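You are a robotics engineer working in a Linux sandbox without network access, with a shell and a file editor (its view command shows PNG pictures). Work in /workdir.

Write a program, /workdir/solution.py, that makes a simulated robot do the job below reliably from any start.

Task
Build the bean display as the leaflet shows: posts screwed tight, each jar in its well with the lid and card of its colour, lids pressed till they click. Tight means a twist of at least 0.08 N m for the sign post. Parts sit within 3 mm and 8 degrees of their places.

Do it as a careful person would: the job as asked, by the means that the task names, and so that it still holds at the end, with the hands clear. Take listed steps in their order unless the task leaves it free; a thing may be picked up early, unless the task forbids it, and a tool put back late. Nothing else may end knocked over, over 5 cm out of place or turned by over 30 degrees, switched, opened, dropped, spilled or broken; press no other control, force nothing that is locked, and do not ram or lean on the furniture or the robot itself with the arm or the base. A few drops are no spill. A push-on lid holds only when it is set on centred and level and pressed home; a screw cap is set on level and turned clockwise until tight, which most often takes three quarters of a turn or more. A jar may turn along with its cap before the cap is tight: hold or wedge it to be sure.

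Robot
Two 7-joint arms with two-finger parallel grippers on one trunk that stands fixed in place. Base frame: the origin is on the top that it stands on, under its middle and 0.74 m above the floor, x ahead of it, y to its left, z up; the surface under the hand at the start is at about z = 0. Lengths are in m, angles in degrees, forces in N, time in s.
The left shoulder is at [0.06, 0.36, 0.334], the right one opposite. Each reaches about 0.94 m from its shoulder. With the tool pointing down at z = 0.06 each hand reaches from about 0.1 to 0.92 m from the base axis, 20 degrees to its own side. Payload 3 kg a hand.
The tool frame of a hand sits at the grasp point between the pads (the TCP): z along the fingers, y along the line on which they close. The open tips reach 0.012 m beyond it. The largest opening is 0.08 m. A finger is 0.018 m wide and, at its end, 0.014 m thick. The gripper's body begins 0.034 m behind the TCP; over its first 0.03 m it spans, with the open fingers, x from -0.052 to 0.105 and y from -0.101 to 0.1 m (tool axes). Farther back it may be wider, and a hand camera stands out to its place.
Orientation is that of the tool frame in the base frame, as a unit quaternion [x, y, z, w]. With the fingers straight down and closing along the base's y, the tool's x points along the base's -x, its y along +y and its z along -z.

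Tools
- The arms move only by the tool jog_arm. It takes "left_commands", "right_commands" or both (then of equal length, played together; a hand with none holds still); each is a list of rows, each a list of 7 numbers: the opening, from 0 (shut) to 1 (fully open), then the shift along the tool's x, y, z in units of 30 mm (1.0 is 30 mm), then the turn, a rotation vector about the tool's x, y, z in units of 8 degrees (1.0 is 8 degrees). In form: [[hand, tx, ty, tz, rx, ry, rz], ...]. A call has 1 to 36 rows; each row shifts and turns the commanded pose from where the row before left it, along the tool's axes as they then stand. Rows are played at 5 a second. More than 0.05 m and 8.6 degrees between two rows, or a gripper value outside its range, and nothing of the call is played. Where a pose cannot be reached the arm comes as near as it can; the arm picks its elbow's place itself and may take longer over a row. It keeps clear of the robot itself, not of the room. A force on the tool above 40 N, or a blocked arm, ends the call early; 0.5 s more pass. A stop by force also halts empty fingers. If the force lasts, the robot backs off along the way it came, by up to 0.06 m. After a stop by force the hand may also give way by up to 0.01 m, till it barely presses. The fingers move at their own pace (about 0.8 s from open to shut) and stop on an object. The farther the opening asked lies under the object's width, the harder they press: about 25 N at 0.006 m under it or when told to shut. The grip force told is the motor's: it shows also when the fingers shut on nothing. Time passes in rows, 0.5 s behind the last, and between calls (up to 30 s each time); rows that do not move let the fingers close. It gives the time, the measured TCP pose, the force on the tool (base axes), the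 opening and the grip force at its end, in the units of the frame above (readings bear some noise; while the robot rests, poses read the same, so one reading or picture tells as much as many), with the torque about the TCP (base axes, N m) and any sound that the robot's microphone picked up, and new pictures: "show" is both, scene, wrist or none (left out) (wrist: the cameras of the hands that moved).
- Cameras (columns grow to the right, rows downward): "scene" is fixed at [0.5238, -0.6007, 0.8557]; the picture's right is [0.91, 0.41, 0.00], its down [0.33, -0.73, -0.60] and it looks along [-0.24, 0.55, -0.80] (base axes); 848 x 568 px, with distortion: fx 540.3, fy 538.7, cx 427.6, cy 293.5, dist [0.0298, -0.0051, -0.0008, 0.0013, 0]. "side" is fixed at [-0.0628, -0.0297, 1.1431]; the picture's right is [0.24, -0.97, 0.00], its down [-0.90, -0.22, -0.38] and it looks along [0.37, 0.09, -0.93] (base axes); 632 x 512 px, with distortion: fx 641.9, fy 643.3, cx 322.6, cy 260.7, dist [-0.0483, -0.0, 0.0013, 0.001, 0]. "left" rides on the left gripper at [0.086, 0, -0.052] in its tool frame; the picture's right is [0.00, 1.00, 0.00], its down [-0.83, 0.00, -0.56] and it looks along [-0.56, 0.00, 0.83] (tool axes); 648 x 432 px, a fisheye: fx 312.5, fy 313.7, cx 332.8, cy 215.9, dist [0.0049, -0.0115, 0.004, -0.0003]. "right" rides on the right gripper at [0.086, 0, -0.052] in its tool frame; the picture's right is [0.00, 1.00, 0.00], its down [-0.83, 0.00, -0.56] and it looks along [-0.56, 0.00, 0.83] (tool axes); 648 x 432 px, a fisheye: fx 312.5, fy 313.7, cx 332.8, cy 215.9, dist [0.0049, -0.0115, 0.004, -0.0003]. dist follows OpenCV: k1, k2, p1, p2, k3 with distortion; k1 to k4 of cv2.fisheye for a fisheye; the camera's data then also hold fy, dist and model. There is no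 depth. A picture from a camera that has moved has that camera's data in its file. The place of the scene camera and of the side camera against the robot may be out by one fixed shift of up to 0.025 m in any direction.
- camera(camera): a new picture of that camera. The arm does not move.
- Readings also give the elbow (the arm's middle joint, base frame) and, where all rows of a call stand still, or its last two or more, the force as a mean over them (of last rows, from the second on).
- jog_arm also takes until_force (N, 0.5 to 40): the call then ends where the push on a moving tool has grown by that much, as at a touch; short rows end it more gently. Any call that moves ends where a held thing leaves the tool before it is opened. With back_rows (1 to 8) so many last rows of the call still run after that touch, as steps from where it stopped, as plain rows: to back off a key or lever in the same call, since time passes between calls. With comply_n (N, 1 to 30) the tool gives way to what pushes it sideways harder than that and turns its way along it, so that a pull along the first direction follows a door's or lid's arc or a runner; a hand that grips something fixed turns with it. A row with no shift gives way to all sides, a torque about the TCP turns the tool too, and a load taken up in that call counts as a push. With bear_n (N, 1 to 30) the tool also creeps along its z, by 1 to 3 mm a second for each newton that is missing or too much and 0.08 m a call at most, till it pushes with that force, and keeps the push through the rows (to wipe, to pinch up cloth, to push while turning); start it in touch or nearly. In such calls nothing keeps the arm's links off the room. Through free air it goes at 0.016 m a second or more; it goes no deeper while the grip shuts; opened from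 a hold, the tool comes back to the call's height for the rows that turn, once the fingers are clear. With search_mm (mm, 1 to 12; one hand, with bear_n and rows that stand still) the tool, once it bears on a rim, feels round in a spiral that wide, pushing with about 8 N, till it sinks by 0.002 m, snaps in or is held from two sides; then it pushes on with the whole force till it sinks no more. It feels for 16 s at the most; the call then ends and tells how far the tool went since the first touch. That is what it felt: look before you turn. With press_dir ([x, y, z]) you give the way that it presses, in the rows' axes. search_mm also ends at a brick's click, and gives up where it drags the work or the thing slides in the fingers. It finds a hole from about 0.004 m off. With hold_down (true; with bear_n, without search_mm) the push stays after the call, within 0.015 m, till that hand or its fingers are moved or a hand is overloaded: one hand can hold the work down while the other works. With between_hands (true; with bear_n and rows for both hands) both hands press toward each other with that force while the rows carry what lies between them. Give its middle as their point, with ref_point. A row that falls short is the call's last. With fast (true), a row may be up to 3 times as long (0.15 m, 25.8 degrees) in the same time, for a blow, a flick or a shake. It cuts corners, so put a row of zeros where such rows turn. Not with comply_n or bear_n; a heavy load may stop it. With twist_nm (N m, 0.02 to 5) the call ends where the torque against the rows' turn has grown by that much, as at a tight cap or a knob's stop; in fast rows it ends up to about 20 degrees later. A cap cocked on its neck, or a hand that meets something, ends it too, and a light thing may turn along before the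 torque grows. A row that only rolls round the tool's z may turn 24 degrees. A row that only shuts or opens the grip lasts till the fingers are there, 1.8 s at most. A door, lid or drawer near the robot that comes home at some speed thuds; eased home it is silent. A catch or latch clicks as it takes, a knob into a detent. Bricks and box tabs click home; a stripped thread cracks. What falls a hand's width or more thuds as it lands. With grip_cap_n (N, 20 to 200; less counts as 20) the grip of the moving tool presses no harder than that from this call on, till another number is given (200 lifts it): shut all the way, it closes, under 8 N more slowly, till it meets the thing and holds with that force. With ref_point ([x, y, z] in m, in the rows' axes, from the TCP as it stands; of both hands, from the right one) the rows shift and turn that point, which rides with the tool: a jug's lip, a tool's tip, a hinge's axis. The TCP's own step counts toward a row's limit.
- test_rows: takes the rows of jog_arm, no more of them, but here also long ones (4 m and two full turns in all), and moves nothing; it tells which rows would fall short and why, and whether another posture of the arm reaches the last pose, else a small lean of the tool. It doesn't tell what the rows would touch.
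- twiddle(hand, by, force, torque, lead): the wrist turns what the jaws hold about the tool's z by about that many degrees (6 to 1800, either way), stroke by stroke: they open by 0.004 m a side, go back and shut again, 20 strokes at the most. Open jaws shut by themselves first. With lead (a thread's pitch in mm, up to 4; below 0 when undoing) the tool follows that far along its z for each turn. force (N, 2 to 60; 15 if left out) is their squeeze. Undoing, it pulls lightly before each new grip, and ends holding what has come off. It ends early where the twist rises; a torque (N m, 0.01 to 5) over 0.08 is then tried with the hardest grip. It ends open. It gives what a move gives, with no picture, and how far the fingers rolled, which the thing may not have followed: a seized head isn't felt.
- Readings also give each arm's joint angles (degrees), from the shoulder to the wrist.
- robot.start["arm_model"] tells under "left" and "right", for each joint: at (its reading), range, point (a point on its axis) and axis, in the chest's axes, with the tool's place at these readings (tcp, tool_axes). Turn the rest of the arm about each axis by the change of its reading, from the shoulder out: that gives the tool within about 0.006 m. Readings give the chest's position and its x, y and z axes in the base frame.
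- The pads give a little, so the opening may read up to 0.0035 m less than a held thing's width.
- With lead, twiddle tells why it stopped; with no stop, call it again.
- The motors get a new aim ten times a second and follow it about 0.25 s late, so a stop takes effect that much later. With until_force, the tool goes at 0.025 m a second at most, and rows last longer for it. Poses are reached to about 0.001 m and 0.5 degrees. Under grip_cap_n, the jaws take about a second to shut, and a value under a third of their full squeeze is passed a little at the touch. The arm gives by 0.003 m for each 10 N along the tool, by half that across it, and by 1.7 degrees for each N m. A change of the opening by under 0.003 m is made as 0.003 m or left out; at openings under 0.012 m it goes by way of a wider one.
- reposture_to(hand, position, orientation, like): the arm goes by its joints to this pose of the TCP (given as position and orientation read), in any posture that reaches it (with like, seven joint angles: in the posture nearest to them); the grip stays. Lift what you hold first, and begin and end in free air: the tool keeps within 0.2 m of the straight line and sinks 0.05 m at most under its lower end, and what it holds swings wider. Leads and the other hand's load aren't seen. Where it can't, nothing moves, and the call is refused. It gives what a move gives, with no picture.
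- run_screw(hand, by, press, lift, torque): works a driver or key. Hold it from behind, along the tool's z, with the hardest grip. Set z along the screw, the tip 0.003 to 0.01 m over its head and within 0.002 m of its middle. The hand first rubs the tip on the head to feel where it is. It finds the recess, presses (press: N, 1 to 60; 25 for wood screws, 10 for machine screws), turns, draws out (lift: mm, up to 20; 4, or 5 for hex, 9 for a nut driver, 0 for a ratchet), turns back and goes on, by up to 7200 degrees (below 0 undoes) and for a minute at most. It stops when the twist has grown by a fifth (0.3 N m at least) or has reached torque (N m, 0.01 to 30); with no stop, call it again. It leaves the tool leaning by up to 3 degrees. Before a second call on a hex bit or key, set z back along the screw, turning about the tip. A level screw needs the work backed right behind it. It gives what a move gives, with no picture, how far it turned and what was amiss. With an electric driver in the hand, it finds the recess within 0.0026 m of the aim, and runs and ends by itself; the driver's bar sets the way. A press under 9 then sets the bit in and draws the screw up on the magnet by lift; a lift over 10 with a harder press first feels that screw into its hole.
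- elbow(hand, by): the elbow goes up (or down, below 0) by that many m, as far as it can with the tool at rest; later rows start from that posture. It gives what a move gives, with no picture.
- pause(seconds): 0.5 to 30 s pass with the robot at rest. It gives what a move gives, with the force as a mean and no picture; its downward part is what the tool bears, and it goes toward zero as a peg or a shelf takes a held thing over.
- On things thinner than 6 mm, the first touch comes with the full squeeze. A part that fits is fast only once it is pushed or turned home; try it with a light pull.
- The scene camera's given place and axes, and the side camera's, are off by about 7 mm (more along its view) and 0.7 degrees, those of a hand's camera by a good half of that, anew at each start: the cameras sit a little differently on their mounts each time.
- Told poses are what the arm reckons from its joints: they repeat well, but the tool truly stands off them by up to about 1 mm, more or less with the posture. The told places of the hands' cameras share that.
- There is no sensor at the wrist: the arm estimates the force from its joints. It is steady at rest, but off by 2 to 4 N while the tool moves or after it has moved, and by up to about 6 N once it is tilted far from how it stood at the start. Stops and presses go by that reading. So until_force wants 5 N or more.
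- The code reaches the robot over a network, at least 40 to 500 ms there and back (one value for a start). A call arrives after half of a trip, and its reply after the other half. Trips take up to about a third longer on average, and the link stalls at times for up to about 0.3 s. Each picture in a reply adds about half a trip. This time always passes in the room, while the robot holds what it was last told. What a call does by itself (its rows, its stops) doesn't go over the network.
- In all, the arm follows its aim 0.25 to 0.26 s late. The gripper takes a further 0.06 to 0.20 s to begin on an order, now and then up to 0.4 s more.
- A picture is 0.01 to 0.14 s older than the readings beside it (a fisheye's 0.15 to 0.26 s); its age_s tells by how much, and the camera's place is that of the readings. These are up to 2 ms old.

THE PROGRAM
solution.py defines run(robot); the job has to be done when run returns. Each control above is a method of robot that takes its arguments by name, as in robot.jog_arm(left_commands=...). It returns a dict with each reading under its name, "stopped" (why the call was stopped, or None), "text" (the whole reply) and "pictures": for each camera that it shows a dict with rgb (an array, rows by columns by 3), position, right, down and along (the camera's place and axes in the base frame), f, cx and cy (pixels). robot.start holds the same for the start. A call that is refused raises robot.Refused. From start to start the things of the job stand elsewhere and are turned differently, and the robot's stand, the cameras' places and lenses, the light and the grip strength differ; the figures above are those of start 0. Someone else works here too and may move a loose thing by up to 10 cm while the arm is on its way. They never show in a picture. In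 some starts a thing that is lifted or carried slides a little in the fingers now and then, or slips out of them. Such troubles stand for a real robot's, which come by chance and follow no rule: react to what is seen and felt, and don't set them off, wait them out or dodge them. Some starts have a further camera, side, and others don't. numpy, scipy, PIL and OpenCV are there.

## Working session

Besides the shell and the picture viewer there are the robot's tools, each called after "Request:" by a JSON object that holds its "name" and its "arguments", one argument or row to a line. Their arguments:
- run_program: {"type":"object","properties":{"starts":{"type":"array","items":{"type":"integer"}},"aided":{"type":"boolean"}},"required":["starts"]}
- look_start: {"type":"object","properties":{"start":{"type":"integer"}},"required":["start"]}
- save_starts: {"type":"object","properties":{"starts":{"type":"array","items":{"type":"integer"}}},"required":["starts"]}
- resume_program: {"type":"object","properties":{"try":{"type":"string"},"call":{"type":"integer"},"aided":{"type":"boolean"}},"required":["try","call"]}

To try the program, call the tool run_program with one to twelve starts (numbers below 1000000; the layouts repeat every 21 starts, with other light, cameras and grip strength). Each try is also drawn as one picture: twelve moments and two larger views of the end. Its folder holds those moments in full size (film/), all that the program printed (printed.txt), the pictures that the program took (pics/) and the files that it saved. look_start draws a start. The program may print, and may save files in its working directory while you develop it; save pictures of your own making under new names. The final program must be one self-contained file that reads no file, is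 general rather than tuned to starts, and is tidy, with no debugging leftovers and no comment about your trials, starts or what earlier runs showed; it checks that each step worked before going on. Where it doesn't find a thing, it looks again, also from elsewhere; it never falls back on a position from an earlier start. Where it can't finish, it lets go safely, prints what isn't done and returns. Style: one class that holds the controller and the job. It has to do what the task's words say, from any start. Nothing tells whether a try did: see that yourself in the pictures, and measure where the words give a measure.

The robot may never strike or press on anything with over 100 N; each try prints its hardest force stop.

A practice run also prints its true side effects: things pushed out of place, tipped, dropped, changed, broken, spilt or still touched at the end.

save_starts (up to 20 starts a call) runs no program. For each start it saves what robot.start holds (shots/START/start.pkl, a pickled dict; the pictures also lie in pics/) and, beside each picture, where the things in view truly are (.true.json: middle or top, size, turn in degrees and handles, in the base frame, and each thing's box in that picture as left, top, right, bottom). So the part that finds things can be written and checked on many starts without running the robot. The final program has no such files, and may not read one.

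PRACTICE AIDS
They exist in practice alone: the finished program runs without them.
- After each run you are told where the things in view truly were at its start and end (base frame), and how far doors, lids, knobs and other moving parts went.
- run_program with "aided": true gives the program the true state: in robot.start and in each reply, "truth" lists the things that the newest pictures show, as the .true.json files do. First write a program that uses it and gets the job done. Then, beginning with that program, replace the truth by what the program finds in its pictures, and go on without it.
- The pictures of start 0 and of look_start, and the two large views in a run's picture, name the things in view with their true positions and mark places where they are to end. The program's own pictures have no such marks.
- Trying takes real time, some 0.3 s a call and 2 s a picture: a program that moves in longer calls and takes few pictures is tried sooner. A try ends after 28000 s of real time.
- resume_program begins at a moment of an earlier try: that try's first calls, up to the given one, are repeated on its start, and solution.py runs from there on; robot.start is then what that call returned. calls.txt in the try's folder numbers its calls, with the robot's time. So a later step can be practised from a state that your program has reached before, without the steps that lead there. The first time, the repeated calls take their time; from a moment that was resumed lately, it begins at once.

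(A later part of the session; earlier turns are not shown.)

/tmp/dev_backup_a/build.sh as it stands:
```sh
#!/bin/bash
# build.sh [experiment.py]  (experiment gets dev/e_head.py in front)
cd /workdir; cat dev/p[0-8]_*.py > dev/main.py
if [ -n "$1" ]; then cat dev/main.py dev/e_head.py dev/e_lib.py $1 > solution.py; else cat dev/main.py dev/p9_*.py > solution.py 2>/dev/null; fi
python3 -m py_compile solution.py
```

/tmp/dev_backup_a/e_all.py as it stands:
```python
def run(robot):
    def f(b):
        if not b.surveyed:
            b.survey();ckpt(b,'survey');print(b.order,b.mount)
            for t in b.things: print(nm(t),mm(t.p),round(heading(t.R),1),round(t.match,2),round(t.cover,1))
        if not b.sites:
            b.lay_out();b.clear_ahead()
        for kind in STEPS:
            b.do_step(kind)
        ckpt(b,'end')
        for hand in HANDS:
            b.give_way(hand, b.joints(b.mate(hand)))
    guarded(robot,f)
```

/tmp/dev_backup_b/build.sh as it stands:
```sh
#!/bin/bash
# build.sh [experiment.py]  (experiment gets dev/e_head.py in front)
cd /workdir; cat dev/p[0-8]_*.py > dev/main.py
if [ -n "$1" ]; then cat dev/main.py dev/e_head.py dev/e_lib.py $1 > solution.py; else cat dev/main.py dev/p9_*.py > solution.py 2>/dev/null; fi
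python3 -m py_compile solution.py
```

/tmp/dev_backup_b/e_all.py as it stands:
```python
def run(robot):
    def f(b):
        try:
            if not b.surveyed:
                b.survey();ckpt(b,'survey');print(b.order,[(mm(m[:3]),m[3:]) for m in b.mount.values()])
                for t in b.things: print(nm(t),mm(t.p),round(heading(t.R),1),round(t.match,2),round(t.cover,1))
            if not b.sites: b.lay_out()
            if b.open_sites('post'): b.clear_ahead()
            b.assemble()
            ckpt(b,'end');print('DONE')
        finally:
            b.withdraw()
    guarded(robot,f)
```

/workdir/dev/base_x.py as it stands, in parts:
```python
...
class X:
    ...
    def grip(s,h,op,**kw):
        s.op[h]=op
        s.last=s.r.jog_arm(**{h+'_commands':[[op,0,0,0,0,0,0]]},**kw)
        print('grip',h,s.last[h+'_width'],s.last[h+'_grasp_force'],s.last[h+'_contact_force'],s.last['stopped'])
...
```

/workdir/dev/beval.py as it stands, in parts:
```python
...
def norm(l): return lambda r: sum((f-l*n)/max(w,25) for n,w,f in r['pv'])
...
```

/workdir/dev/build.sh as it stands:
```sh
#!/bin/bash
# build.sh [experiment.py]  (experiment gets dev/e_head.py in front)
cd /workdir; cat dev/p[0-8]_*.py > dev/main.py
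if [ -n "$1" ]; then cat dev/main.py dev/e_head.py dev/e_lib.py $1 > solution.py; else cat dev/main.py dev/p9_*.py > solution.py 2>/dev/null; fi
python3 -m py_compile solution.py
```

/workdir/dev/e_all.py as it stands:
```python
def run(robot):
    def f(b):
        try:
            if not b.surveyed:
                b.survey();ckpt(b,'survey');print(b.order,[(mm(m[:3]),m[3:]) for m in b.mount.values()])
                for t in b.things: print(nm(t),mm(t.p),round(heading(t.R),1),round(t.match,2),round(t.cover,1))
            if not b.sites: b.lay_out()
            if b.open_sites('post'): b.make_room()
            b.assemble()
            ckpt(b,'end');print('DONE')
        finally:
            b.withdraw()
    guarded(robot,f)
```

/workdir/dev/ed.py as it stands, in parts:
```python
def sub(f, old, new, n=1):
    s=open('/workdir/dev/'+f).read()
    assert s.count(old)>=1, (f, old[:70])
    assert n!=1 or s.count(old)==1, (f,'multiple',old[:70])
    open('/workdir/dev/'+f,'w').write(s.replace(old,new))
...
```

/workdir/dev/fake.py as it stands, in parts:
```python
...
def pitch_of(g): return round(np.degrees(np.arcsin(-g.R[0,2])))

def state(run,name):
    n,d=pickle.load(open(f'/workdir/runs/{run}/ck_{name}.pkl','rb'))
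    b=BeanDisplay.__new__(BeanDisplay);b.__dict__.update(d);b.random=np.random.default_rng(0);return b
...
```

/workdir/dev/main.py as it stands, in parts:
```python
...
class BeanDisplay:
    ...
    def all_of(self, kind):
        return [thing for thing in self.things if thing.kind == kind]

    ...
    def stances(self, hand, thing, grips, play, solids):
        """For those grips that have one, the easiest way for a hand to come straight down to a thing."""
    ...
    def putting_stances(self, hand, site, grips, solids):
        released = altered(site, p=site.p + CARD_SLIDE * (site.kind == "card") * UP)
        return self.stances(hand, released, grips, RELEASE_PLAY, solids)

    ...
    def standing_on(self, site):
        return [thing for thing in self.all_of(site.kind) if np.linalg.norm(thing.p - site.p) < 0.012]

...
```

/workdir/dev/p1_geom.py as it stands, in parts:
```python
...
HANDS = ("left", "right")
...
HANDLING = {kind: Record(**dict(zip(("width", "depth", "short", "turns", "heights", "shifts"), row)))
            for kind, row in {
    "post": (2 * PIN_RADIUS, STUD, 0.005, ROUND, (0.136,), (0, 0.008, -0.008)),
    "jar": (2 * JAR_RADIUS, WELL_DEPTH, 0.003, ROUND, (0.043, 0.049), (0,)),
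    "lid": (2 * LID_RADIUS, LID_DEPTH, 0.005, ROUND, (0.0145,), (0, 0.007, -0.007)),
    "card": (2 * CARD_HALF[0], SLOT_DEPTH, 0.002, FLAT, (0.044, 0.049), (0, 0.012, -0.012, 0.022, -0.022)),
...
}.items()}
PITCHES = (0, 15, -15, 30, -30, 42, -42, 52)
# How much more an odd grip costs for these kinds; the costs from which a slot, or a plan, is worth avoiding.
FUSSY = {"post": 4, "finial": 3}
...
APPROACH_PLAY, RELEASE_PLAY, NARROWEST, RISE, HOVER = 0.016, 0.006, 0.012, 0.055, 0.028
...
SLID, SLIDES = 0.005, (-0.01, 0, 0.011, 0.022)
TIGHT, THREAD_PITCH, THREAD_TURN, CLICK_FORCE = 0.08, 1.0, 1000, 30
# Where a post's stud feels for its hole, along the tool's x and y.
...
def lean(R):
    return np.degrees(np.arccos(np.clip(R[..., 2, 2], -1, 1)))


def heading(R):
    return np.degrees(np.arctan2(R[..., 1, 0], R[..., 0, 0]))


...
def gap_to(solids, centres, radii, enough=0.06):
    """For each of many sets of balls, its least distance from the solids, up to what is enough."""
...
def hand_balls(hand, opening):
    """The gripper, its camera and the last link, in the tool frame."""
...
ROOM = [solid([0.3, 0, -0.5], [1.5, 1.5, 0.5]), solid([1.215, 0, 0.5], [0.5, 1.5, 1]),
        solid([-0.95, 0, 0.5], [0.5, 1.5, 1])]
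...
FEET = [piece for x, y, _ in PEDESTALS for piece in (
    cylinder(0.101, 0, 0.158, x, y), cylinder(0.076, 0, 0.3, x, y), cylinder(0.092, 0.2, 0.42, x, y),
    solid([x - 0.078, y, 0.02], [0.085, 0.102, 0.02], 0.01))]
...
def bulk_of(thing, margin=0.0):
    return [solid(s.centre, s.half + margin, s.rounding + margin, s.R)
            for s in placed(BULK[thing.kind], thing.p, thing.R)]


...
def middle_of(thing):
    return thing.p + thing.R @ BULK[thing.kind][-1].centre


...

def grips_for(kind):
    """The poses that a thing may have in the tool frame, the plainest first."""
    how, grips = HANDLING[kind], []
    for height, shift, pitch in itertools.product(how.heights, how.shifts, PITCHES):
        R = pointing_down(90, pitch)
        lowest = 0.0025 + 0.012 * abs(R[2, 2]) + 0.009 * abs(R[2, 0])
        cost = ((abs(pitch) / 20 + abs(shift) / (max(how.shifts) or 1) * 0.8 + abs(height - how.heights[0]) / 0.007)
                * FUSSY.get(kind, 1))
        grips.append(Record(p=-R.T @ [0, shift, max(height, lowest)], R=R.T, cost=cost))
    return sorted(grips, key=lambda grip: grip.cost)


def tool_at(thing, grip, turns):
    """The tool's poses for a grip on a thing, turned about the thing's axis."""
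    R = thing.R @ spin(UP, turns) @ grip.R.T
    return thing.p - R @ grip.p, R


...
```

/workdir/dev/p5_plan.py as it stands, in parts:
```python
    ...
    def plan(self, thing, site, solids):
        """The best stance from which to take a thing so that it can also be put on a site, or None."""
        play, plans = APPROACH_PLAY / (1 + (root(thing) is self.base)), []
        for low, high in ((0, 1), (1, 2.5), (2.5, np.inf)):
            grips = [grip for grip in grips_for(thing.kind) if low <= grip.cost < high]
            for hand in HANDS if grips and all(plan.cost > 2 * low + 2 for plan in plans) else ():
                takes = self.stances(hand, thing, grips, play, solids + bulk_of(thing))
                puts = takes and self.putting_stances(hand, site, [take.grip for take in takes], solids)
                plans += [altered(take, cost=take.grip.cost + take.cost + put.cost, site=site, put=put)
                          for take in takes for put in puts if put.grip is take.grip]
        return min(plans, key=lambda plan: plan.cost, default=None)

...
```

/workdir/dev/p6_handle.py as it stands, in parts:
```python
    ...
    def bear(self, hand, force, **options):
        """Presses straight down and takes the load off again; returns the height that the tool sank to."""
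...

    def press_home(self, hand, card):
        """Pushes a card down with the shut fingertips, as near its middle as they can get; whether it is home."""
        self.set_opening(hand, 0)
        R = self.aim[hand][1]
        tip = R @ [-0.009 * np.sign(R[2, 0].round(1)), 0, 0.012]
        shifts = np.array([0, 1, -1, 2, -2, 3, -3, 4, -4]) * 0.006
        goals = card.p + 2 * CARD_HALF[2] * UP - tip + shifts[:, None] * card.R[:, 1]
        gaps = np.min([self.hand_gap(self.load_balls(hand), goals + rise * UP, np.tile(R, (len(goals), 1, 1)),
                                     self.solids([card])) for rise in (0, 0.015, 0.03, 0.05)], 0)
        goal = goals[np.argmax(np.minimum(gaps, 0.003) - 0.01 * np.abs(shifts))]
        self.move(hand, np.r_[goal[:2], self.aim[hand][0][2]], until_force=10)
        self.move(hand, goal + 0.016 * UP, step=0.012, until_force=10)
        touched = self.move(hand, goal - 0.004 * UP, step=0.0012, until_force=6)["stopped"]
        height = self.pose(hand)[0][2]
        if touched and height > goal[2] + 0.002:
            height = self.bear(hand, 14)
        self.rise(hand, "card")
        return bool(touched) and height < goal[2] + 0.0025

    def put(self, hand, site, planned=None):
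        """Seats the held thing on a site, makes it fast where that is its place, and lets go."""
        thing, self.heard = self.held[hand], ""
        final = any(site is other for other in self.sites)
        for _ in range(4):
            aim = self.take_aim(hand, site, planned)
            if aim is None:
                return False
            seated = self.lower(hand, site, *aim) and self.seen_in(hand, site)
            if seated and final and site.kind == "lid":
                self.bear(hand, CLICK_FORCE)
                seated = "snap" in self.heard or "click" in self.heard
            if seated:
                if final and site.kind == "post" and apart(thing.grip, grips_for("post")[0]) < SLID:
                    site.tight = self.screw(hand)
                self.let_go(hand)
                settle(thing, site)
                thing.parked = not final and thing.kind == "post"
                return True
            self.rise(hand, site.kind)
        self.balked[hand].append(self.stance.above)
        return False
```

```bash
cd /workdir && dev/build.sh dev/e_mix.py && cat > dev/t.py <<'E'
from fake import *
for run,ck,kind in (('029_start0','90','post'),('029_start13','234','finial')):
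    b=state(run,ck)
    t=[t for t in b.all_of(kind) if lean(t.R)>45][0]
    print(kind,t.p,t.R[:,2],'base',b.base.p,heading(b.base.R))
    for u in b.things:
        if np.linalg.norm(u.p-middle_of(t))<.2: print('  ',u.kind,u.colour,u.p)
    solids=b.solids([t]);grips=grips_for(kind)
    for hand in HANDS:
        takes=b.stances(hand,t,grips,APPROACH_PLAY,solids+bulk_of(t))
        print(hand,[(pitch_of(s.grip),(-s.grip.R.T@s.grip.p*1000).round(),round(s.cost,1)) for s in takes])
    how=HANDLING[kind]
    balls=hand_balls('left',how.width+APPROACH_PLAY)
    for g in grips:
        p,R=tool_at(t,g,how.turns)
        c=balls[:,:3]@np.swapaxes(R,1,2)+p[:,None]
        gap=gap_to(ROOM[:1],c,balls[:,3]);own=gap_to(bulk_of(t),c,balls[:,3]);al=gap_to(solids+FEET,c,balls[:,3])
        i=gap.argmax()
        if gap[i]>-.004: print(pitch_of(g),(-g.R.T@g.p*1000).round(1),'table',round(gap[i]*1000,1),'own',round(own[i]*1000,1),'all',round(al[i]*1000,1),'z',R[i][:,2],p[i])
E
python3 dev/t.py
```

```text
post [0.36 0.22 0.01] [-1.    0.03  0.  ] base [0.26 0.03 0.  ] -0.026484506152643413
   base None [0.26 0.03 0.  ]
   post None [0.39 0.26 0.02]
   post None [0.36 0.22 0.01]
   jar green [0.27 0.29 0.  ]
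   jar blue [0.13 0.23 0.  ]
   jar yellow [0.26 0.37 0.  ]
   holder None [0.39 0.3  0.  ]
left []
right []
42 [ -0.  -8. 136.] table 3.3 own 8.0 all -21.5 z [ 0.74 -0.03 -0.67] [0.22 0.23 0.02]
finial [0.18 0.24 0.01] [-0.87 -0.48  0.  ] base [ 0.25 -0.02  0.  ] -0.031440702692543385
   post None [0.3  0.15 0.03]
   finial None [0.18 0.24 0.01]
   jar blue [0.32 0.24 0.  ]
   jar yellow [0.07 0.19 0.  ]
left []
right []
42 [-0.  -0.  17.4] table -3.7 own 8.0 all -43.2 z [ 0.65  0.36 -0.67] [0.16 0.23 0.01]
42 [-0.  -4.  17.4] table 0.3 own 8.0 all -43.2 z [ 0.65  0.36 -0.67] [0.16 0.23 0.01]
42 [-0.  -7.5 17.4] table 3.8 own 8.0 all -43.2 z [ 0.65  0.36 -0.67] [0.16 0.23 0.02]
42 [ 0.  0. 22.] table -3.7 own 8.0 all -42.8 z [ 0.65  0.36 -0.67] [0.16 0.23 0.01]
42 [ 0. -4. 22.] table 0.3 own 8.0 all -42.8 z [ 0.65  0.36 -0.67] [0.16 0.23 0.01]
42 [ 0.  -7.5 22. ] table 3.8 own 8.0 all -42.8 z [ 0.65  0.36 -0.67] [0.16 0.23 0.02]
```

```bash
cd /workdir && cat > dev/t.py <<'E'
from fake import *
import main
main.PITCHES=(-42,-58,-74,-90,66,78,90)
for run,ck,kind in (('029_start0','90','post'),('029_start13','234','finial')):
    b=state(run,ck)
    t=[t for t in b.all_of(kind) if lean(t.R)>45][0]
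    solids=b.solids([t]);grips=grips_for(kind)
    def pit(g): R=g.R.T; return round(np.degrees(np.arctan2(R[2,0],-R[2,2])))
    for hand in HANDS:
        takes=b.stances(hand,t,grips,APPROACH_PLAY,solids+bulk_of(t))
        print(hand,'take',sorted({(pit(s.grip),round(s.cost)) for s in takes}))
        for site in [s for s in b.sites+b.berths if s.kind==kind]:
            puts=b.putting_stances(hand,site,grips,b.solids([t,*b.standing_on(site)]))
            d={}
            for s in puts: d[pit(s.grip)]=min(d.get(pit(s.grip),99),round(s.cost,1))
            print('   put',site.p,sorted(d.items()))
E
python3 dev/t.py 2>&1 | sed 's/np.float64//g'
```

```text
left take []
   put [0.3  0.2  0.03] [(-90, (0.5)), (-74, (0.4)), (-58, (0.4)), (-42, (0.4)), (66, (0.2)), (78, (0.2)), (90, (0.2))]
   put [ 0.3  -0.13  0.03] [(-90, (0.9)), (-74, (0.5)), (-58, (0.4)), (-42, (0.4)), (66, (0.3)), (78, (0.4)), (90, (0.4))]
   put [0.39 0.27 0.02] [(-90, (0.4)), (-74, (0.4)), (-58, (0.4)), (-42, (0.4)), (66, (0.1)), (78, (0.2)), (90, (0.2))]
   put [0.38 0.33 0.02] [(-90, (0.4)), (-74, (0.4)), (-58, (0.4)), (-42, (0.4)), (66, (0.1)), (78, (0.1)), (90, (0.2))]
right take []
   put [0.3  0.2  0.03] [(-90, (0.9)), (-74, (0.9)), (-58, (0.2)), (-42, (0.2)), (66, (0.6)), (78, (1.0)), (90, (1.0))]
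   put [ 0.3  -0.13  0.03] [(-90, (0.3)), (-74, (0.2)), (-58, (0.2)), (-42, (0.2)), (66, (0.6)), (78, (0.5)), (90, (0.4))]
   put [0.39 0.27 0.02] [(-90, (0.9)), (-74, (0.6)), (-58, (0.3)), (-42, (0.2)), (66, (0.7)), (78, (0.9)), (90, (1.1))]
   put [0.38 0.33 0.02] [(-58, (3.9)), (-42, (0.5)), (66, (1.6))]
left take []
   put [0.3  0.15 0.17] [(-90, (0.7)), (-74, (0.7)), (-58, (0.8)), (-42, (0.9)), (66, (0.6)), (78, (0.5)), (90, (0.5))]
   put [ 0.3  -0.18  0.17] [(-90, (0.8)), (-74, (0.8)), (-58, (0.9)), (-42, (1.0)), (66, (0.7)), (78, (0.7)), (90, (0.7))]
right take []
   put [0.3  0.15 0.17] [(-90, (0.8)), (-74, (0.8)), (-58, (0.9)), (-42, (1.0)), (66, (0.7)), (78, (0.7)), (90, (0.7))]
   put [ 0.3  -0.18  0.17] [(-90, (0.7)), (-74, (0.7)), (-58, (0.8)), (-42, (0.9)), (66, (0.4)), (78, (0.4)), (90, (0.5))]
```

```bash
cd /workdir && cat dev/ed.py && cat > dev/t.py <<'E'
from ed import *
sub('p1_geom.py','''PITCHES = (0, 15, -15, 30, -30, 42, -42, 52)
''','''# How the tool may be pitched against a thing's axis: if that stands, and if it has fallen over.
PITCHES, SIDEWAYS = (0, 15, -15, 30, -30, 42, -42, 52), (66, 78, 90, -42, -58, -74)
''')
sub('p1_geom.py','''def grips_for(kind):''','''def grips_for(kind, pitches=PITCHES):''')
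sub('p1_geom.py','''how.heights, how.shifts, PITCHES):''','''how.heights, how.shifts, pitches):''')
sub('p5_plan.py','''        for low, high in ((0, 1), (1, 2.5), (2.5, np.inf)):
            grips = [grip for grip in grips_for(thing.kind) if low <= grip.cost < high]
''','''        every = grips_for(thing.kind, SIDEWAYS if lean(thing.R) > 45 else PITCHES)
        for low, high in ((0, 1), (1, 2.5), (2.5, np.inf)):
            grips = [grip for grip in every if low <= grip.cost < high]
''')
sub('p1_geom.py','''TIGHT, THREAD_PITCH, THREAD_TURN, CLICK_FORCE = 0.08, 1.0, 1000, 30''','''TIGHT, THREAD_PITCH, THREAD_TURN, CLICK_FORCES = 0.08, 1.0, 1000, (16, 23, 30)''')
sub('p6_handle.py','''                self.bear(hand, CLICK_FORCE)
                seated = "snap" in self.heard or "click" in self.heard
''','''                seated = self.click(hand)
''')
sub('p6_handle.py','''    def press_home(self''','''    def click(self, hand):
        """Presses the held lid harder and harder until it is heard to snap on; whether it was."""
        for force in CLICK_FORCES:
            self.bear(hand, force)
            if "snap" in self.heard or "click" in self.heard:
                return True
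        return False

    def press_home(self''')
E
cd dev && python3 t.py; cd ..; grep -h "bear 30\|heard" runs/029_start4[4-7]/log.txt | cut -c1-150 | head -20; sed -n 1,316p dev/p2_vision.py
```

```text
def sub(f, old, new, n=1):
    s=open('/workdir/dev/'+f).read()
    assert s.count(old)>=1, (f, old[:70])
    assert n!=1 or s.count(old)==1, (f,'multiple',old[:70])
    open('/workdir/dev/'+f,'w').write(s.replace(old,new))
def between(f, start, end, new):
    s=open('/workdir/dev/'+f).read()
    i=s.index(start); j=s.index(end,i+1) if end else len(s)
    open('/workdir/dev/'+f,'w').write(s[:i]+new+s[j:])
   [267] heard snap
   [269] bear 30 {} sank -11.9 went [ -0.6  -0.8 -11.6] F [1.9 0.7 0.4]
   [303] heard snap
   [305] bear 30 {} sank -9.6 went [-0.1  0.4 -8.7] F [-0.1 -3.4  1.1]
   [336] heard snap
   [338] bear 30 {} sank -4.2 went [ 0.3  0.4 -4. ] F [ 1.5  1.2 -0.7]
   [365] heard snap
   [367] bear 30 {} sank -2.5 went [ 0.6 -2.2 -2.7] F [ 1.3 -2.9  4.1]
   [302] heard snap
   [304] bear 30 {} sank -5.5 went [ 0.2 -0.8 -4.3] F [-0.3  0.7 -0.7]
   [338] heard snap
   [340] bear 30 {} sank -2.3 went [ 0.1 -0.2 -2. ] F [-1.4  0.6 -1.3]
   [374] heard snap
   [376] bear 30 {} sank -2.2 went [-0.6 -0.9 -2.1] F [ 0.5 -1.2  3.4]
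   [406] heard snap
   [408] bear 30 {} sank -4.3 went [ 1.5  0.  -3.9] F [ 7.4 -2.   0. ]
   [309] heard snap
   [311] bear 30 {} sank -3.2 went [ 0.5 -0.1 -3. ] F [-0.5  2.2  0.3]
   [342] heard snap
   [344] bear 30 {} sank -1.8 went [ 1.6  0.6 -1.8] F [ 0.7  1.5 -0.3]


# ---------------------------------------------------------------------------------------- outlines
# An outline has a row for each sample of an edge: its point, the way out of its face, that face's
# normal and the next face's. The edge shows where only the first of the two faces is seen.

def edge(paint, point, outward, own, other):
    return paint, np.hstack(np.broadcast_arrays(*np.atleast_2d(point, outward, own, other)))


def round_edges(profile, count=36, x=0.0, y=0.0):
    """The edges of a turned shape; each of its corners (radius, height) names the paint from there on."""
    corners = np.array([corner[:2] for corner in profile])
    paints = [corner[2] for corner in profile]
    along = unit(np.diff(corners, axis=0))
    normals = along[:, ::-1] * [1, -1]
    angles, half_step, axis = np.arange(count) * 360 / count, 180 / count, np.array([x, y, 0])

    def ring(v, turn=0.0):
        return spin(UP, angles + turn) @ [v[0], 0, v[1]]

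    edges = []
    for i, paint in enumerate(paints[:-1]):
        for corner, j, sign in ((i, i - 1, -1), (i + 1, i + 1, 1)):
            if paint and corners[corner, 0] > 0:
                other = normals[j] if 0 <= j < len(normals) and paints[j] == paint else -normals[i]
                edges.append(edge(paint, axis + ring(corners[corner]), ring(sign * along[i]),
                                  ring(normals[i]), ring(other)))
        samples = int(np.ceil(abs(corners[i + 1, 1] - corners[i, 1]) / 0.004)) if paint else 0
        for share in (np.arange(samples) + 0.5) / max(samples, 1):
            point = axis + ring(corners[i] + share * (corners[i + 1] - corners[i]))
            edges += [edge(paint, point, ring([1, 0], sign * 90), ring(normals[i], -sign * half_step),
                           ring(normals[i], sign * half_step)) for sign in (-1, 1)]
    return edges


def rim_points(half, way, spacing):
    """Points along the side of a rectangle that lies in the given direction."""
    along = half * (1 - np.abs(way))
    count = int(np.clip(2 * np.linalg.norm(along) / spacing, 3, 30))
    return half * way + along * (1.7 * (np.arange(count)[:, None] + 0.5) / count - 0.85)


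def box_edges(paint, half, spacing=0.005):
    half, ways = np.array(half), np.vstack([np.eye(3), -np.eye(3)])
    return [edge(paint, half * (UP + own) + rim_points(half * (1 - np.abs(own)), way, spacing), way, own, way)
            for own in ways for way in ways if own @ way == 0]


def hollow_edges(x, y, z, radius, count, deep=True):
    """The rim of a hole; of a shallow one only the part behind which its shaded wall is seen."""
    radial = spin(UP, np.arange(count) * 360 / count) @ EX
    return [edge("shade", [x, y, z] + radius * radial, -radial, UP, -UP if deep else radial + 0.12 * UP)]


def base_edges():
    edges = box_edges("wood", [*BASE_HALF, BASE_TOP / 2], 0.01)
    for way in (EX, EY, -EX, -EY):
        edges.append(edge("shade", BASE_TOP * UP + rim_points(np.r_[BASE_HALF, 0], way, 0.01),
                          way, UP, 0.1 * UP - way))
        edges += [edge("shade", [SLOT_X, y, BASE_TOP] + rim_points(np.r_[SLOT_HALF, 0], way, 0.008), -way, UP, -UP)
                  for y in STATIONS]
    for y in STATIONS:
        edges += hollow_edges(WELL_X, y, BASE_TOP, WELL_RADIUS, 36, deep=False)
    return edges + [rim for y in (HOLE_Y, -HOLE_Y) for rim in hollow_edges(HOLE_X, y, BASE_TOP, HOLE_RADIUS, 10)]


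def outline_of(edges):
    rows = np.vstack([rows for _, rows in edges])
    point, outward, own, other = np.split(rows, 4, axis=1)
    return Record(point=point, tangent=unit(np.cross(own, outward)), own=own, other=other,
                  paint=np.concatenate([[paint] * len(rows) for paint, rows in edges]))


DOME = [(FINIAL_RADIUS * np.cos(a), FINIAL_HEIGHT + FINIAL_RADIUS * (np.sin(a) - 1), "brass")
        for a in np.radians([0, 15, 30, 45, 60, 75])]
PIN_PROFILE = [(PIN_RADIUS, WOOD, "brass"), (PIN_RADIUS, WOOD + PIN - CHAMFER, "brass"),
               (PIN_RADIUS - CHAMFER, WOOD + PIN, "brass"), (0, WOOD + PIN, None)]
# The paint "own" stands for a thing's own colour.
OUTLINES = {kind: outline_of(edges) for kind, edges in {
    "base": base_edges(),
    "post": [rim for rim in round_edges([(WOOD_RADIUS, 0, "timber"), (WOOD_RADIUS, WOOD, None)], 20)
             if rim[1][0, 2] != WOOD] + round_edges(PIN_PROFILE, 32),
    "pin": round_edges([(PIN_RADIUS, WOOD + 2 * SIGN_HALF[2], "brass"), *PIN_PROFILE[1:]], 24),
    "jar": round_edges([(JAR_RADIUS, LABEL[0], "own"), (JAR_RADIUS, LABEL[1], None)], 48),
    "lid": round_edges([(LID_RADIUS, 0, "own"), (LID_RADIUS, LID_HEIGHT, "own"), (0, LID_HEIGHT, None)], 48),
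    "finial": round_edges([(0, 0, "brass"), (FINIAL_RADIUS, 0, "brass"), *DOME, (0, FINIAL_HEIGHT, None)], 24),
    "card": box_edges("own", CARD_HALF, 0.004),
    "sign": box_edges("dark", SIGN_HALF) + [rim for y in (HOLE_Y, -HOLE_Y) for rim in
                                            hollow_edges(0, y, 2 * SIGN_HALF[2], SIGN_HOLE_RADIUS, 16)],
    "disc": round_edges([(DISC_RADIUS, 0, "own"), (0, 0, None)], 24),
}.items()}
# A label's colour fades where the cosine at which it is seen is under this.
GLARE = {"jar": 0.25}
# For each paint: the middle and half width of its hue, and its least saturation.
PAINTS = {"red": (358, 13, 0.40), "green": (125, 43, 0.20), "blue": (219, 20, 0.35),
          "yellow": (44, 11, 0.50), "brass": (42, 11, 0.45), "wood": (20, 13, 0.17), "timber": (20, 15, 0.15)}
# These paints are told from what lies behind them by being darker.
DARKER = ("dark", "timber")


# ---------------------------------------------------------------------------------------- pictures

def project(view, points):
    q = (points - view.p) @ view.R
    radius = np.hypot(q[..., 0], q[..., 1]) + 1e-12
    angle = np.arctan2(radius, q[..., 2])
    return q[..., :2] * (angle * np.polyval(view.lens, angle ** 2) / radius)[..., None] * view.focal + view.centre


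def on_level(view, pixels, z):
    """Where the rays through pixels meet the height z."""
    flat = (pixels - view.centre) / view.focal
    angle = radius = np.linalg.norm(flat, axis=-1, keepdims=True)
    for _ in range(5):
        angle = radius / np.polyval(view.lens, angle ** 2)
    rays = np.concatenate([unit(flat) * np.sin(angle), np.cos(angle)], -1) @ view.R.T
    return view.p + rays * (z - view.p[2]) / np.minimum(rays[..., 2:], -0.05)


def sample(image, pixels):
    return cv2.remap(image, pixels.astype(np.float32), None, cv2.INTER_LINEAR)


def ramp(value, low, high):
    return np.clip((value - low) / (high - low), 0, 1)


def paint_map(view, paint):
    """How much each pixel looks like a paint, from 0 to 1."""
    if paint not in view.maps:
        if not view.maps:
            view.maps["hsv"] = cv2.split(cv2.cvtColor(cv2.GaussianBlur(view.rgb, (0, 0), 0.7), cv2.COLOR_RGB2HSV))
        hue, saturation, value = view.maps["hsv"]
        if paint == "dark":
            around = cv2.medianBlur(np.minimum(value[::4, ::4], 255).astype(np.uint8), 51)
            likeness = ramp(value / (cv2.resize(around, value.shape[::-1]) + 1.0), 0.85, 0.4) * ramp(saturation, 0.42, 0.3)
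        else:
            middle, width, least = PAINTS[paint]
            depth = 0.45 * ramp(saturation, 0.1, 0.17) + 0.55 * ramp(saturation, 0.75 * least, 1.25 * least)
            likeness = ramp(np.abs((hue - middle + 180) % 360 - 180), width + 3, width - 3) * depth * ramp(value, 8, 16)
        view.maps[paint] = likeness.astype(np.float32)
    return view.maps[paint]


def hidden(eye, points, solids):
    """Which points lie behind one of the solids."""
    blocked = np.zeros(len(points), bool)
    if not solids:
        return blocked
    turns, half = np.array([s.R for s in solids]), np.array([s.half for s in solids])[:, None]
    origin = (eye - np.array([s.centre for s in solids]))[:, None] @ turns
    ray = (points - eye) @ turns + 1e-9
    ends = (np.array([-half, half]) - origin) / ray
    enter, leave = ends.min(0).max(-1), ends.max(0).min(-1)
    square = (ray[..., :2] ** 2).sum(-1)
    nearest = -(origin * ray)[..., :2].sum(-1) / square
    rounding = np.array([s.rounding for s in solids])[:, None]
    reach = np.hypot(half[..., 0] - rounding, half[..., 1] - rounding) + rounding
    inside = (reach ** 2 - ((origin + nearest[..., None] * ray)[..., :2] ** 2).sum(-1)) / square
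    chord = np.sqrt(np.maximum(inside, 0))
    enter, leave = np.maximum(enter, nearest - chord), np.minimum(leave, nearest + chord)
    return ((enter < leave) & (leave > 0) & (enter < 1 - 0.002 / np.linalg.norm(ray, axis=-1))).any(0)


def hand_solids(width):
    """What the gripper hides from its own camera, in the tool frame."""
    return [solid([0, 0, -0.07], [0.033, 0.11, 0.037])] + [piece for side in (-1, 1) for piece in (
        solid([0, side * (width / 2 + 0.008), 0.003], [0.0105, 0.009, 0.0105]),
        solid([0, side * (width / 2 + 0.015), -0.021], [0.012, 0.015, 0.016]))]


# What else of it the other hand's camera cannot see through.
HAND_FITTINGS = [solid([-0.042, 0, -0.061], [0.013, 0.018, 0.02]), solid([0.072, 0, -0.068], [0.04, 0.016, 0.025]),
                 cylinder(0.047, -0.17, -0.1)]


def in_frame(view, pixels, margin=4):
    size = np.array(view.rgb.shape[1::-1])
    return (((pixels > margin) & (pixels < size - 1 - margin)).all(-1)
            & (np.linalg.norm(pixels - view.centre, axis=-1) < view.focal[0] - margin))


def showing(view, thing, solids):
    """Which samples of a thing's outline a view shows, and how many it would if nothing were in the way."""
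    outline = OUTLINES[thing.kind]
    toward = unit((view.p - thing.p) @ thing.R - outline.point)
    rows = np.flatnonzero(((outline.own * toward).sum(1) > GLARE.get(thing.kind, 0))
                          & ((outline.other * toward).sum(1) <= 0) & (outline.point[:, 2] >= thing.sunk))
    points = outline.point[rows] @ thing.R.T + thing.p
    return rows[in_frame(view, project(view, points)) & ~hidden(view.p, points, view.solids + solids)], len(rows)


def find_edges(view, thing, rows, reach):
    """How far from the outline's samples, in pixels, the picture has their edges, and how surely."""
    outline = OUTLINES[thing.kind]
    points = outline.point[rows] @ thing.R.T + thing.p
    pixels = project(view, points)
    slopes = (project(view, points[:, None] + 1e-4 * np.eye(3)) - pixels[:, None]) / 1e-4
    along = unit(np.einsum("ni,nij->nj", outline.tangent[rows] @ thing.R.T, slopes))
    across = along[:, ::-1] * [-1, 1]
    steps = np.arange(-2 * np.ceil(reach) - 6, 2 * np.ceil(reach) + 7) / 2
    line = pixels[:, None] + steps[:, None] * across[:, None]
    profile = sum(sample(view.rgb, line + shift * along[:, None]) for shift in (-0.7, 0, 0.7)) / 3
    change = 2 * gaussian_filter1d(profile, 1.6, axis=1, order=1)
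    strength = np.linalg.norm(change, axis=2)
    brightening = change.sum(2) / (profile.sum(2) + 30)
    fitting = ramp(-brightening, 0.01, 0.06)
    for paint in set(outline.paint[rows]) - {"shade"}:
        these = outline.paint[rows] == paint
        likeness = sample(paint_map(view, thing.colour if paint == "own" else paint), line[these])
        inside, outside = np.roll(likeness, 3, 1), np.roll(likeness, -5, 1)
        fitting[these] = (ramp(inside, 0.1, 0.4) * ramp(brightening[these], 0.01, 0.06) if paint in DARKER
                          else ramp(inside - outside, 0.05, 0.6))
    peak = (strength >= np.roll(strength, 1, 1)) & (strength > np.roll(strength, -1, 1)) & (np.abs(steps) <= reach)
    fitting *= peak * ramp(strength, 2, 5)
    best = (fitting * np.sqrt(strength) * np.exp(-(steps / reach) ** 2)).argmax(1).clip(1, len(steps) - 2)
    before, at, after = (strength[np.arange(len(rows)), best + shift] for shift in (-1, 0, 1))
    offset = steps[best] + np.clip(0.25 * (before - after) / np.minimum(before - 2 * at + after, -1e-6), -0.5, 0.5)
    pull = np.einsum("nij,nj->ni", slopes, across)
    return offset, fitting[np.arange(len(rows)), best], np.c_[pull, np.radians(np.cross(points - thing.p, pull))]


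def fit(views, thing, freedom, error, solids):
    """A copy of a thing that may be off by some error, moved so that its outline lies on the pictures' edges.

    Each row of freedom is a likely shift and turn. The copy's match is the share that was found of its
    outline's samples in sight, and its cover how many whole outlines those make.
    """
    thing = altered(thing)
    moved = np.zeros(len(freedom))
    widest = np.array([max(4.0, error * view.focal[0] / np.linalg.norm(thing.p - view.p)) for view in views])
    for reaches in np.geomspace(widest, 2, 4 + (widest > 12).any()):
        shown = [(view, *showing(view, thing, solids)) for view in views]
        found = [(*find_edges(view, thing, rows, reach), np.full(len(rows), reach))
                 for (view, rows, _), reach in zip(shown, reaches) if len(rows) > 5]
        if not found:
            return altered(thing, match=0.0, cover=0.0, samples=0)
        offset, sure, pull, reach = (np.concatenate(column) for column in zip(*found))
        pull, step = pull @ freedom.T, np.zeros(len(freedom))
        for share in (0.6, 0.4, 0.25, 0.2):
            weight = sure / (1 + ((offset - pull @ step) / share / reach) ** 2) / (reach / 2) ** 2
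            step = np.linalg.solve((pull.T * weight) @ pull + np.eye(len(freedom)), pull.T @ (weight * offset) - moved)
        moved += step
        thing.p, thing.R = thing.p + step @ freedom[:, :3], turn_matrix(step @ freedom[:, 3:]) @ thing.R
        thing.match = np.mean(sure * ramp(np.abs(offset - pull @ step), 2.2, 1.0))
        thing.cover, thing.samples = sum(len(rows) / max(whole, 1) for _, rows, whole in shown), len(sure)
    return thing


def certainty(thing):
    return thing.match * thing.cover / (thing.cover + 0.3)


def support(thing):
    """The evidence for a fitted pose: samples that were found count for it, and those that were not against."""
    return (thing.match - 0.4) * thing.samples


def free(*spreads):
    """The freedom of a pose whose six parts may be off by so much."""
    return np.diag(spreads)[np.flatnonzero(spreads)]


# ----------------------------------------------------------------------------------------- finding

def mounted(view, mount):
    """Puts a view where its camera truly is: off the told place by the mount's shift and turn."""
    view.p, view.R = view.told_p + view.told_R @ mount[:3], view.told_R @ turn_matrix(mount[3:])
    return view


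def find_bar(views, kind, paint, half, height):
    """The long flat-topped thing whose top best fills with a paint while its surroundings don't."""
    cell = 0.004
    grid = [0.0, -0.75, height] + cell * np.moveaxis(np.mgrid[:165, :375, :1], 0, -1)[:, :, 0]
    total, count = np.log(0.1), 1.0
    for view in views:
        pixels = project(view, grid)
        seen = in_frame(view, pixels) & (np.linalg.norm(grid - view.p, axis=-1) < 0.6)
        seen[seen] = ~hidden(view.p, grid[seen], view.solids[:5])
        total, count = total + seen * np.log(0.1 + sample(paint_map(view, paint), pixels)), count + seen
    likeness = np.exp(total / count).astype(np.float32)
    offsets = cell * np.moveaxis(np.mgrid[-55:56, -55:56], 0, -1)
    best = (-np.inf,)
    for yaw in range(-40, 41, 2):
        local = np.abs(offsets @ spin(UP, yaw)[:2, :2])
        inner, outer = (local < half).all(-1), (local < np.add(half, 0.02)).all(-1)
        kernel = inner / inner.sum() - 0.5 * (outer & ~inner) / (outer & ~inner).sum()
        _, score, _, (column, row) = cv2.minMaxLoc(cv2.filter2D(likeness, -1, kernel, borderType=cv2.BORDER_CONSTANT))
        best = max(best, (score, yaw, row, column))
    return part(kind, grid[best[2], best[3]] * [1, 1, 0], spin(UP, best[1]))


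def solve_mount(views, sightings):
    """The camera's mount, and the base's pose, that best explain where the views showed the base."""
    def misfit(x):
        top, R = x[6:9] + BASE_TOP * UP, spin(UP, x[9])
        errors = [x[:3] / 0.008, x[3:6] / 0.8, [x[8] / 0.0007]]
        for view, seen in zip(views, sightings):
            turn = view.told_R @ turn_matrix(x[3:6]) @ view.R.T
            place = view.told_p + view.told_R @ x[:3] + turn @ (seen.p + BASE_TOP * seen.R[:, 2] - view.p)
            errors += [(place - top) / 0.0005, turn_vector(turn @ seen.R @ R.T) / [0.15, 0.3, 0.08]]
        return np.concatenate(errors)

    guess = np.r_[np.zeros(6), sightings[0].p, heading(sightings[0].R)]
    x = least_squares(misfit, guess, x_scale=[0.005] * 3 + [1] * 3 + [0.005] * 3 + [1], loss="soft_l1").x
    return x[:6], x[6:9], spin(UP, x[9])


# How each kind is spotted: its paint, the height of the paint's middle, the paint's least and greatest
# area, and the height at which the kind stands.
SPOTS = {"jar": ("own", 0.03, 1e-4, 3e-3, 0.0), "lid": ("own", 0.011, 7e-4, 4e-3, 0.0),
         "card": ("own", 0.033, 8e-5, 4e-3, RACK_FLOOR), "finial": ("brass", 0.014, 1.2e-4, 1e-3, 0.0),
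         "post": ("brass", 0.148, 3e-5, 9e-4, HOLDER_TOP), "disc": ("own", DISC_HEIGHT, 1e-4, 9e-4, DISC_HEIGHT)}
# For the kinds that are looked for lying, too: the height of the axis, and where on it the paint's middle is.
```

```bash
cd /workdir && dev/build.sh dev/e_all.py; df -h /workdir | tail -1; du -sh runs
```

```text
/dev/vda        252G  2.8G   79G   4% /
997M	runs
```

Request:
{"name": "run_program", "arguments": {
  "starts": [54,55,56,57,58,59,60,61,62,63,64,65],
  "aided": true
}}

```text
start 54: the simulator could not run this start; take another

start 55: the simulator could not run this start; take another

start 56: the simulator could not run this start; take another

start 57: the simulator could not run this start; take another

start 58: the simulator could not run this start; take another

start 59: the simulator could not run this start; take another

start 60: the simulator could not run this start; take another

start 61: the simulator could not run this start; take another

start 62: the simulator could not run this start; take another

start 63: the simulator could not run this start; take another

start 64: the simulator could not run this start; take another

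start 65: the simulator could not run this start; take another
```

```bash
cd /workdir; ls runs | tail -5; python3 -c "
import solution; print('import ok', solution.run)"; free -m
```

```text
030_start61
030_start62
030_start63
030_start64
030_start65
import ok <function run at 0x7f055d2b07c0>
               total        used        free      shared  buff/cache   available
Mem:            3984         389        3450          13         365        3595
Swap:              0           0           0
```

Request:
{"name": "run_program", "arguments": {
  "starts": [66],
  "aided": true
}}

```text
start 66: the program ran to its end; ended at 1141 s after 404 calls; force stops 0; side effects: none; picture: runs/031_start66/film.png
truly, at the start (base frame, m): house blend jar middle [0.389, 0.049, 0.031], turned -150.0 degrees; house blend card middle [0.289, -0.499, 0.028], turned -96.0 degrees; highland coffee jar middle [0.178, 0.257, 0.031], turned 179.0 degrees; highland coffee card middle [0.297, -0.42, 0.028], turned -96.0 degrees; filter coffee jar middle [0.032, 0.211, 0.031], turned 51.0 degrees; filter coffee card middle [0.344, -0.505, 0.028], turned -96.0 degrees; valley coffee jar middle [0.008, 0.099, 0.031], turned 118.0 degrees; valley coffee card middle [0.352, -0.425, 0.028], turned -96.0 degrees; brass finial middle [0.094, -0.082, 0.013], turned -1.0 degrees; brass finial middle [0.281, 0.349, 0.013], turned -133.0 degrees; header sign middle [0.314, -0.123, 0.023], turned -91.0 degrees; jar lid middle [0.199, -0.506, 0.008], turned -163.0 degrees; jar lid middle [0.379, -0.038, 0.008], turned -160.0 degrees; jar lid middle [0.195, -0.382, 0.008], turned -24.0 degrees; jar lid middle [0.376, -0.329, 0.008], turned 12.0 degrees; sign post middle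 [0.262, 0.187, 0.09], turned -84.0 degrees
truly, at the end (base frame, m): house blend jar middle [0.237, -0.023, 0.045], turned -88.0 degrees; house blend card middle [0.289, -0.499, 0.028], turned -96.0 degrees; highland coffee jar middle [0.25, -0.107, 0.045], turned -93.0 degrees; highland coffee card middle [0.297, -0.42, 0.028], turned -96.0 degrees; filter coffee jar middle [0.264, -0.189, 0.045], turned -178.0 degrees; filter coffee card middle [0.344, -0.505, 0.028], turned -96.0 degrees; valley coffee jar middle [0.278, -0.272, 0.045], turned 157.0 degrees; valley coffee card middle [0.352, -0.425, 0.028], turned -96.0 degrees; brass finial middle [0.094, -0.082, 0.013], turned -1.0 degrees; brass finial middle [0.281, 0.349, 0.013], turned -133.0 degrees; header sign middle [0.344, -0.117, 0.023], turned -79.0 degrees; jar lid middle [0.237, -0.023, 0.074], turned 139.0 degrees; jar lid middle [0.159, -0.082, 0.022], turned -87.0 degrees; jar lid middle [0.264, -0.189, 0.074], turned 76.0 degrees; jar lid middle [0.278, -0.272, 0.074], turned 110.0 degrees; sign post middle [0.271, 0.022, 0.1], turned -75.0 degrees
RuntimeError: the base was lost
87 pics; 404 calls; cpu 219 clock 1141.2
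```

```bash
cd /workdir; ls -la runs/030_start54 runs/030_start65 | head -20; grep -v "confirms\|genexpr" runs/031_start66/log.txt | cut -c1-190 | tail -48
```

```text
runs/030_start54:
total 140
drwxr-xr-x  4 agent agent   4096 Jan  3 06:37 .
drwxr-xr-x 83 agent agent   4096 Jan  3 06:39 ..
drwxr-xr-x  2 agent agent   4096 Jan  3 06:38 .link
-rw-r--r--  1 agent agent  15932 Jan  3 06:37 ck_survey.pkl
-rw-r--r--  1 agent agent   1076 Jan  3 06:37 log.txt
drwxr-xr-x  2 agent agent   4096 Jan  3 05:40 pics
-rw-r--r--  1 agent agent      0 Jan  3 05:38 printed.txt
-rw-r--r--  1 agent agent 106475 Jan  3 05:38 solution.py

runs/030_start65:
total 140
drwxr-xr-x  4 agent agent   4096 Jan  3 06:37 .
drwxr-xr-x 83 agent agent   4096 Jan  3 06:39 ..
drwxr-xr-x  2 agent agent   4096 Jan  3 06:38 .link
-rw-r--r--  1 agent agent  15582 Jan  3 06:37 ck_survey.pkl
-rw-r--r--  1 agent agent   1068 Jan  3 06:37 log.txt
drwxr-xr-x  2 agent agent   4096 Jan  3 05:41 pics
-rw-r--r--  1 agent agent      0 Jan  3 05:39 printed.txt
      #74 seen_in v2 m0.74 c1.52 d[-0.3  0.1 -0.1] r0.3 lean0.4 TRUE[ 0.   0.5 -0.1] t1
   [337] bear 16 {} sank -0.4 went [0.  0.2 0.1] F [-1.8  0.8  2.4]
   [338] heard snap
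   [340] bear 23 {} sank -1.4 went [-0.2 -0.1 -0.5] F [-1.  -0.7 -0.2]
      #76 finish v2 m0.76 c1.95 d[-0.1 -1.1  0.2] r0.8 lean0.7 TRUE[0.7 0.2 0.3] t0
-- ckpt 344 == yellow lid [ 376.6 -329.3    0. ] -> [ 214.4 -264.9   66. ] left pitch 0 grip [ 0.   0.  14.5] cost 3.4 t=986 cpu=187
      #79 track_base base m0.58 c0.28 d[-0.3  0.3  0. ] r[ 0.    0.   -0.02]
      #79 take_aim v2 m0.82 c1.29 d[-1.  -0.4  0.1] r0.9 lean1.0 TRUE[ 0.7  0.3 -0.2] t0
   [371] jog_arm left stopped in row 11 (left hand): FORCE [ 216.5 -264.8   81.6] [ 1.3 -0.5  2.6]
   [371] lower True off [ 0.4 -0.4  1.7] F [ 1.3 -0.5  2.6] w 0.051
      #81 track_base base m0.52 c0.19 d[ 0.1 -0.1  0. ] r[ 0.  0. -0.]
      #81 seen_in v2 m0.80 c0.89 d[-0.1 -0.  -0. ] r0.2 lean0.5 TRUE[ 0.3  0.5 -0. ] t0
   [374] heard snap
   [376] bear 16 {} sank -1.3 went [ 0.5 -0.6 -1.1] F [ 0.6 -1.7  3.1]
      #83 track_base base m0.66 c0.37 d[0.1 0.  0. ] r[ 0.    0.   -0.05]
      #83 finish v2 m0.88 c1.91 d[ 1.  -0.  -0.4] r1.3 lean1.3 TRUE[-0.2 -0.3  0.9] t0
-- ckpt 380 == green lid [378.9 -38.5   0. ] -> [222.4 -96.8  66. ] right pitch 15 grip [-0.  -0.  16.4] cost 3.1 t=1087 cpu=217
      #86 track_base base m0.03 c0.41 d[ 0.7 -0.2  0. ] r[ 0.    0.   -0.14]
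   [399] jog_arm right stopped in row 11 (right hand): FORCE [222.4 -96.9  92.1] [-1.6 -0.8  1. ]
Traceback (most recent call last):
  File "solution.py", line 1937, in guarded
    try: f(b)
         ~^^^
  File "solution.py", line 1950, in f
    b.assemble()
    ~~~~~~~~~~^^
  File "solution.py", line 1810, in assemble
    self.do_step(kind)
    ~~~~~~~~~~~~^^^^^^
  File "solution.py", line 1800, in do_step
    if (self.carry_out(thing, plan) and any(plan.site is site for site in sites)
        ~~~~~~~~~~~~~~^^^^^^^^^^^^^
  File "solution.py", line 1891, in carry_out
    r=super().carry_out(thing,plan,*a)
  File "solution.py", line 1747, in carry_out
    if self.take(thing, plan) and self.put(hand, plan.site, plan.put):
                                  ~~~~~~~~^^^^^^^^^^^^^^^^^^^^^^^^^^^
  File "solution.py", line 1589, in put
    aim = self.take_aim(hand, site, planned)
  File "solution.py", line 1502, in take_aim
    self.refind_base()
    ~~~~~~~~~~~~~~~~^^
  File "solution.py", line 1918, in refind_base
    p,h=s.base.p,heading(s.base.R);super().refind_base();print('   REFIND BASE',mm(s.base.p-p),heading(s.base.R)-h)
                                   ~~~~~~~~~~~~~~~~~~~^^
  File "solution.py", line 1361, in refind_base
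    raise RuntimeError("the base was lost")
RuntimeError: the base was lost
```

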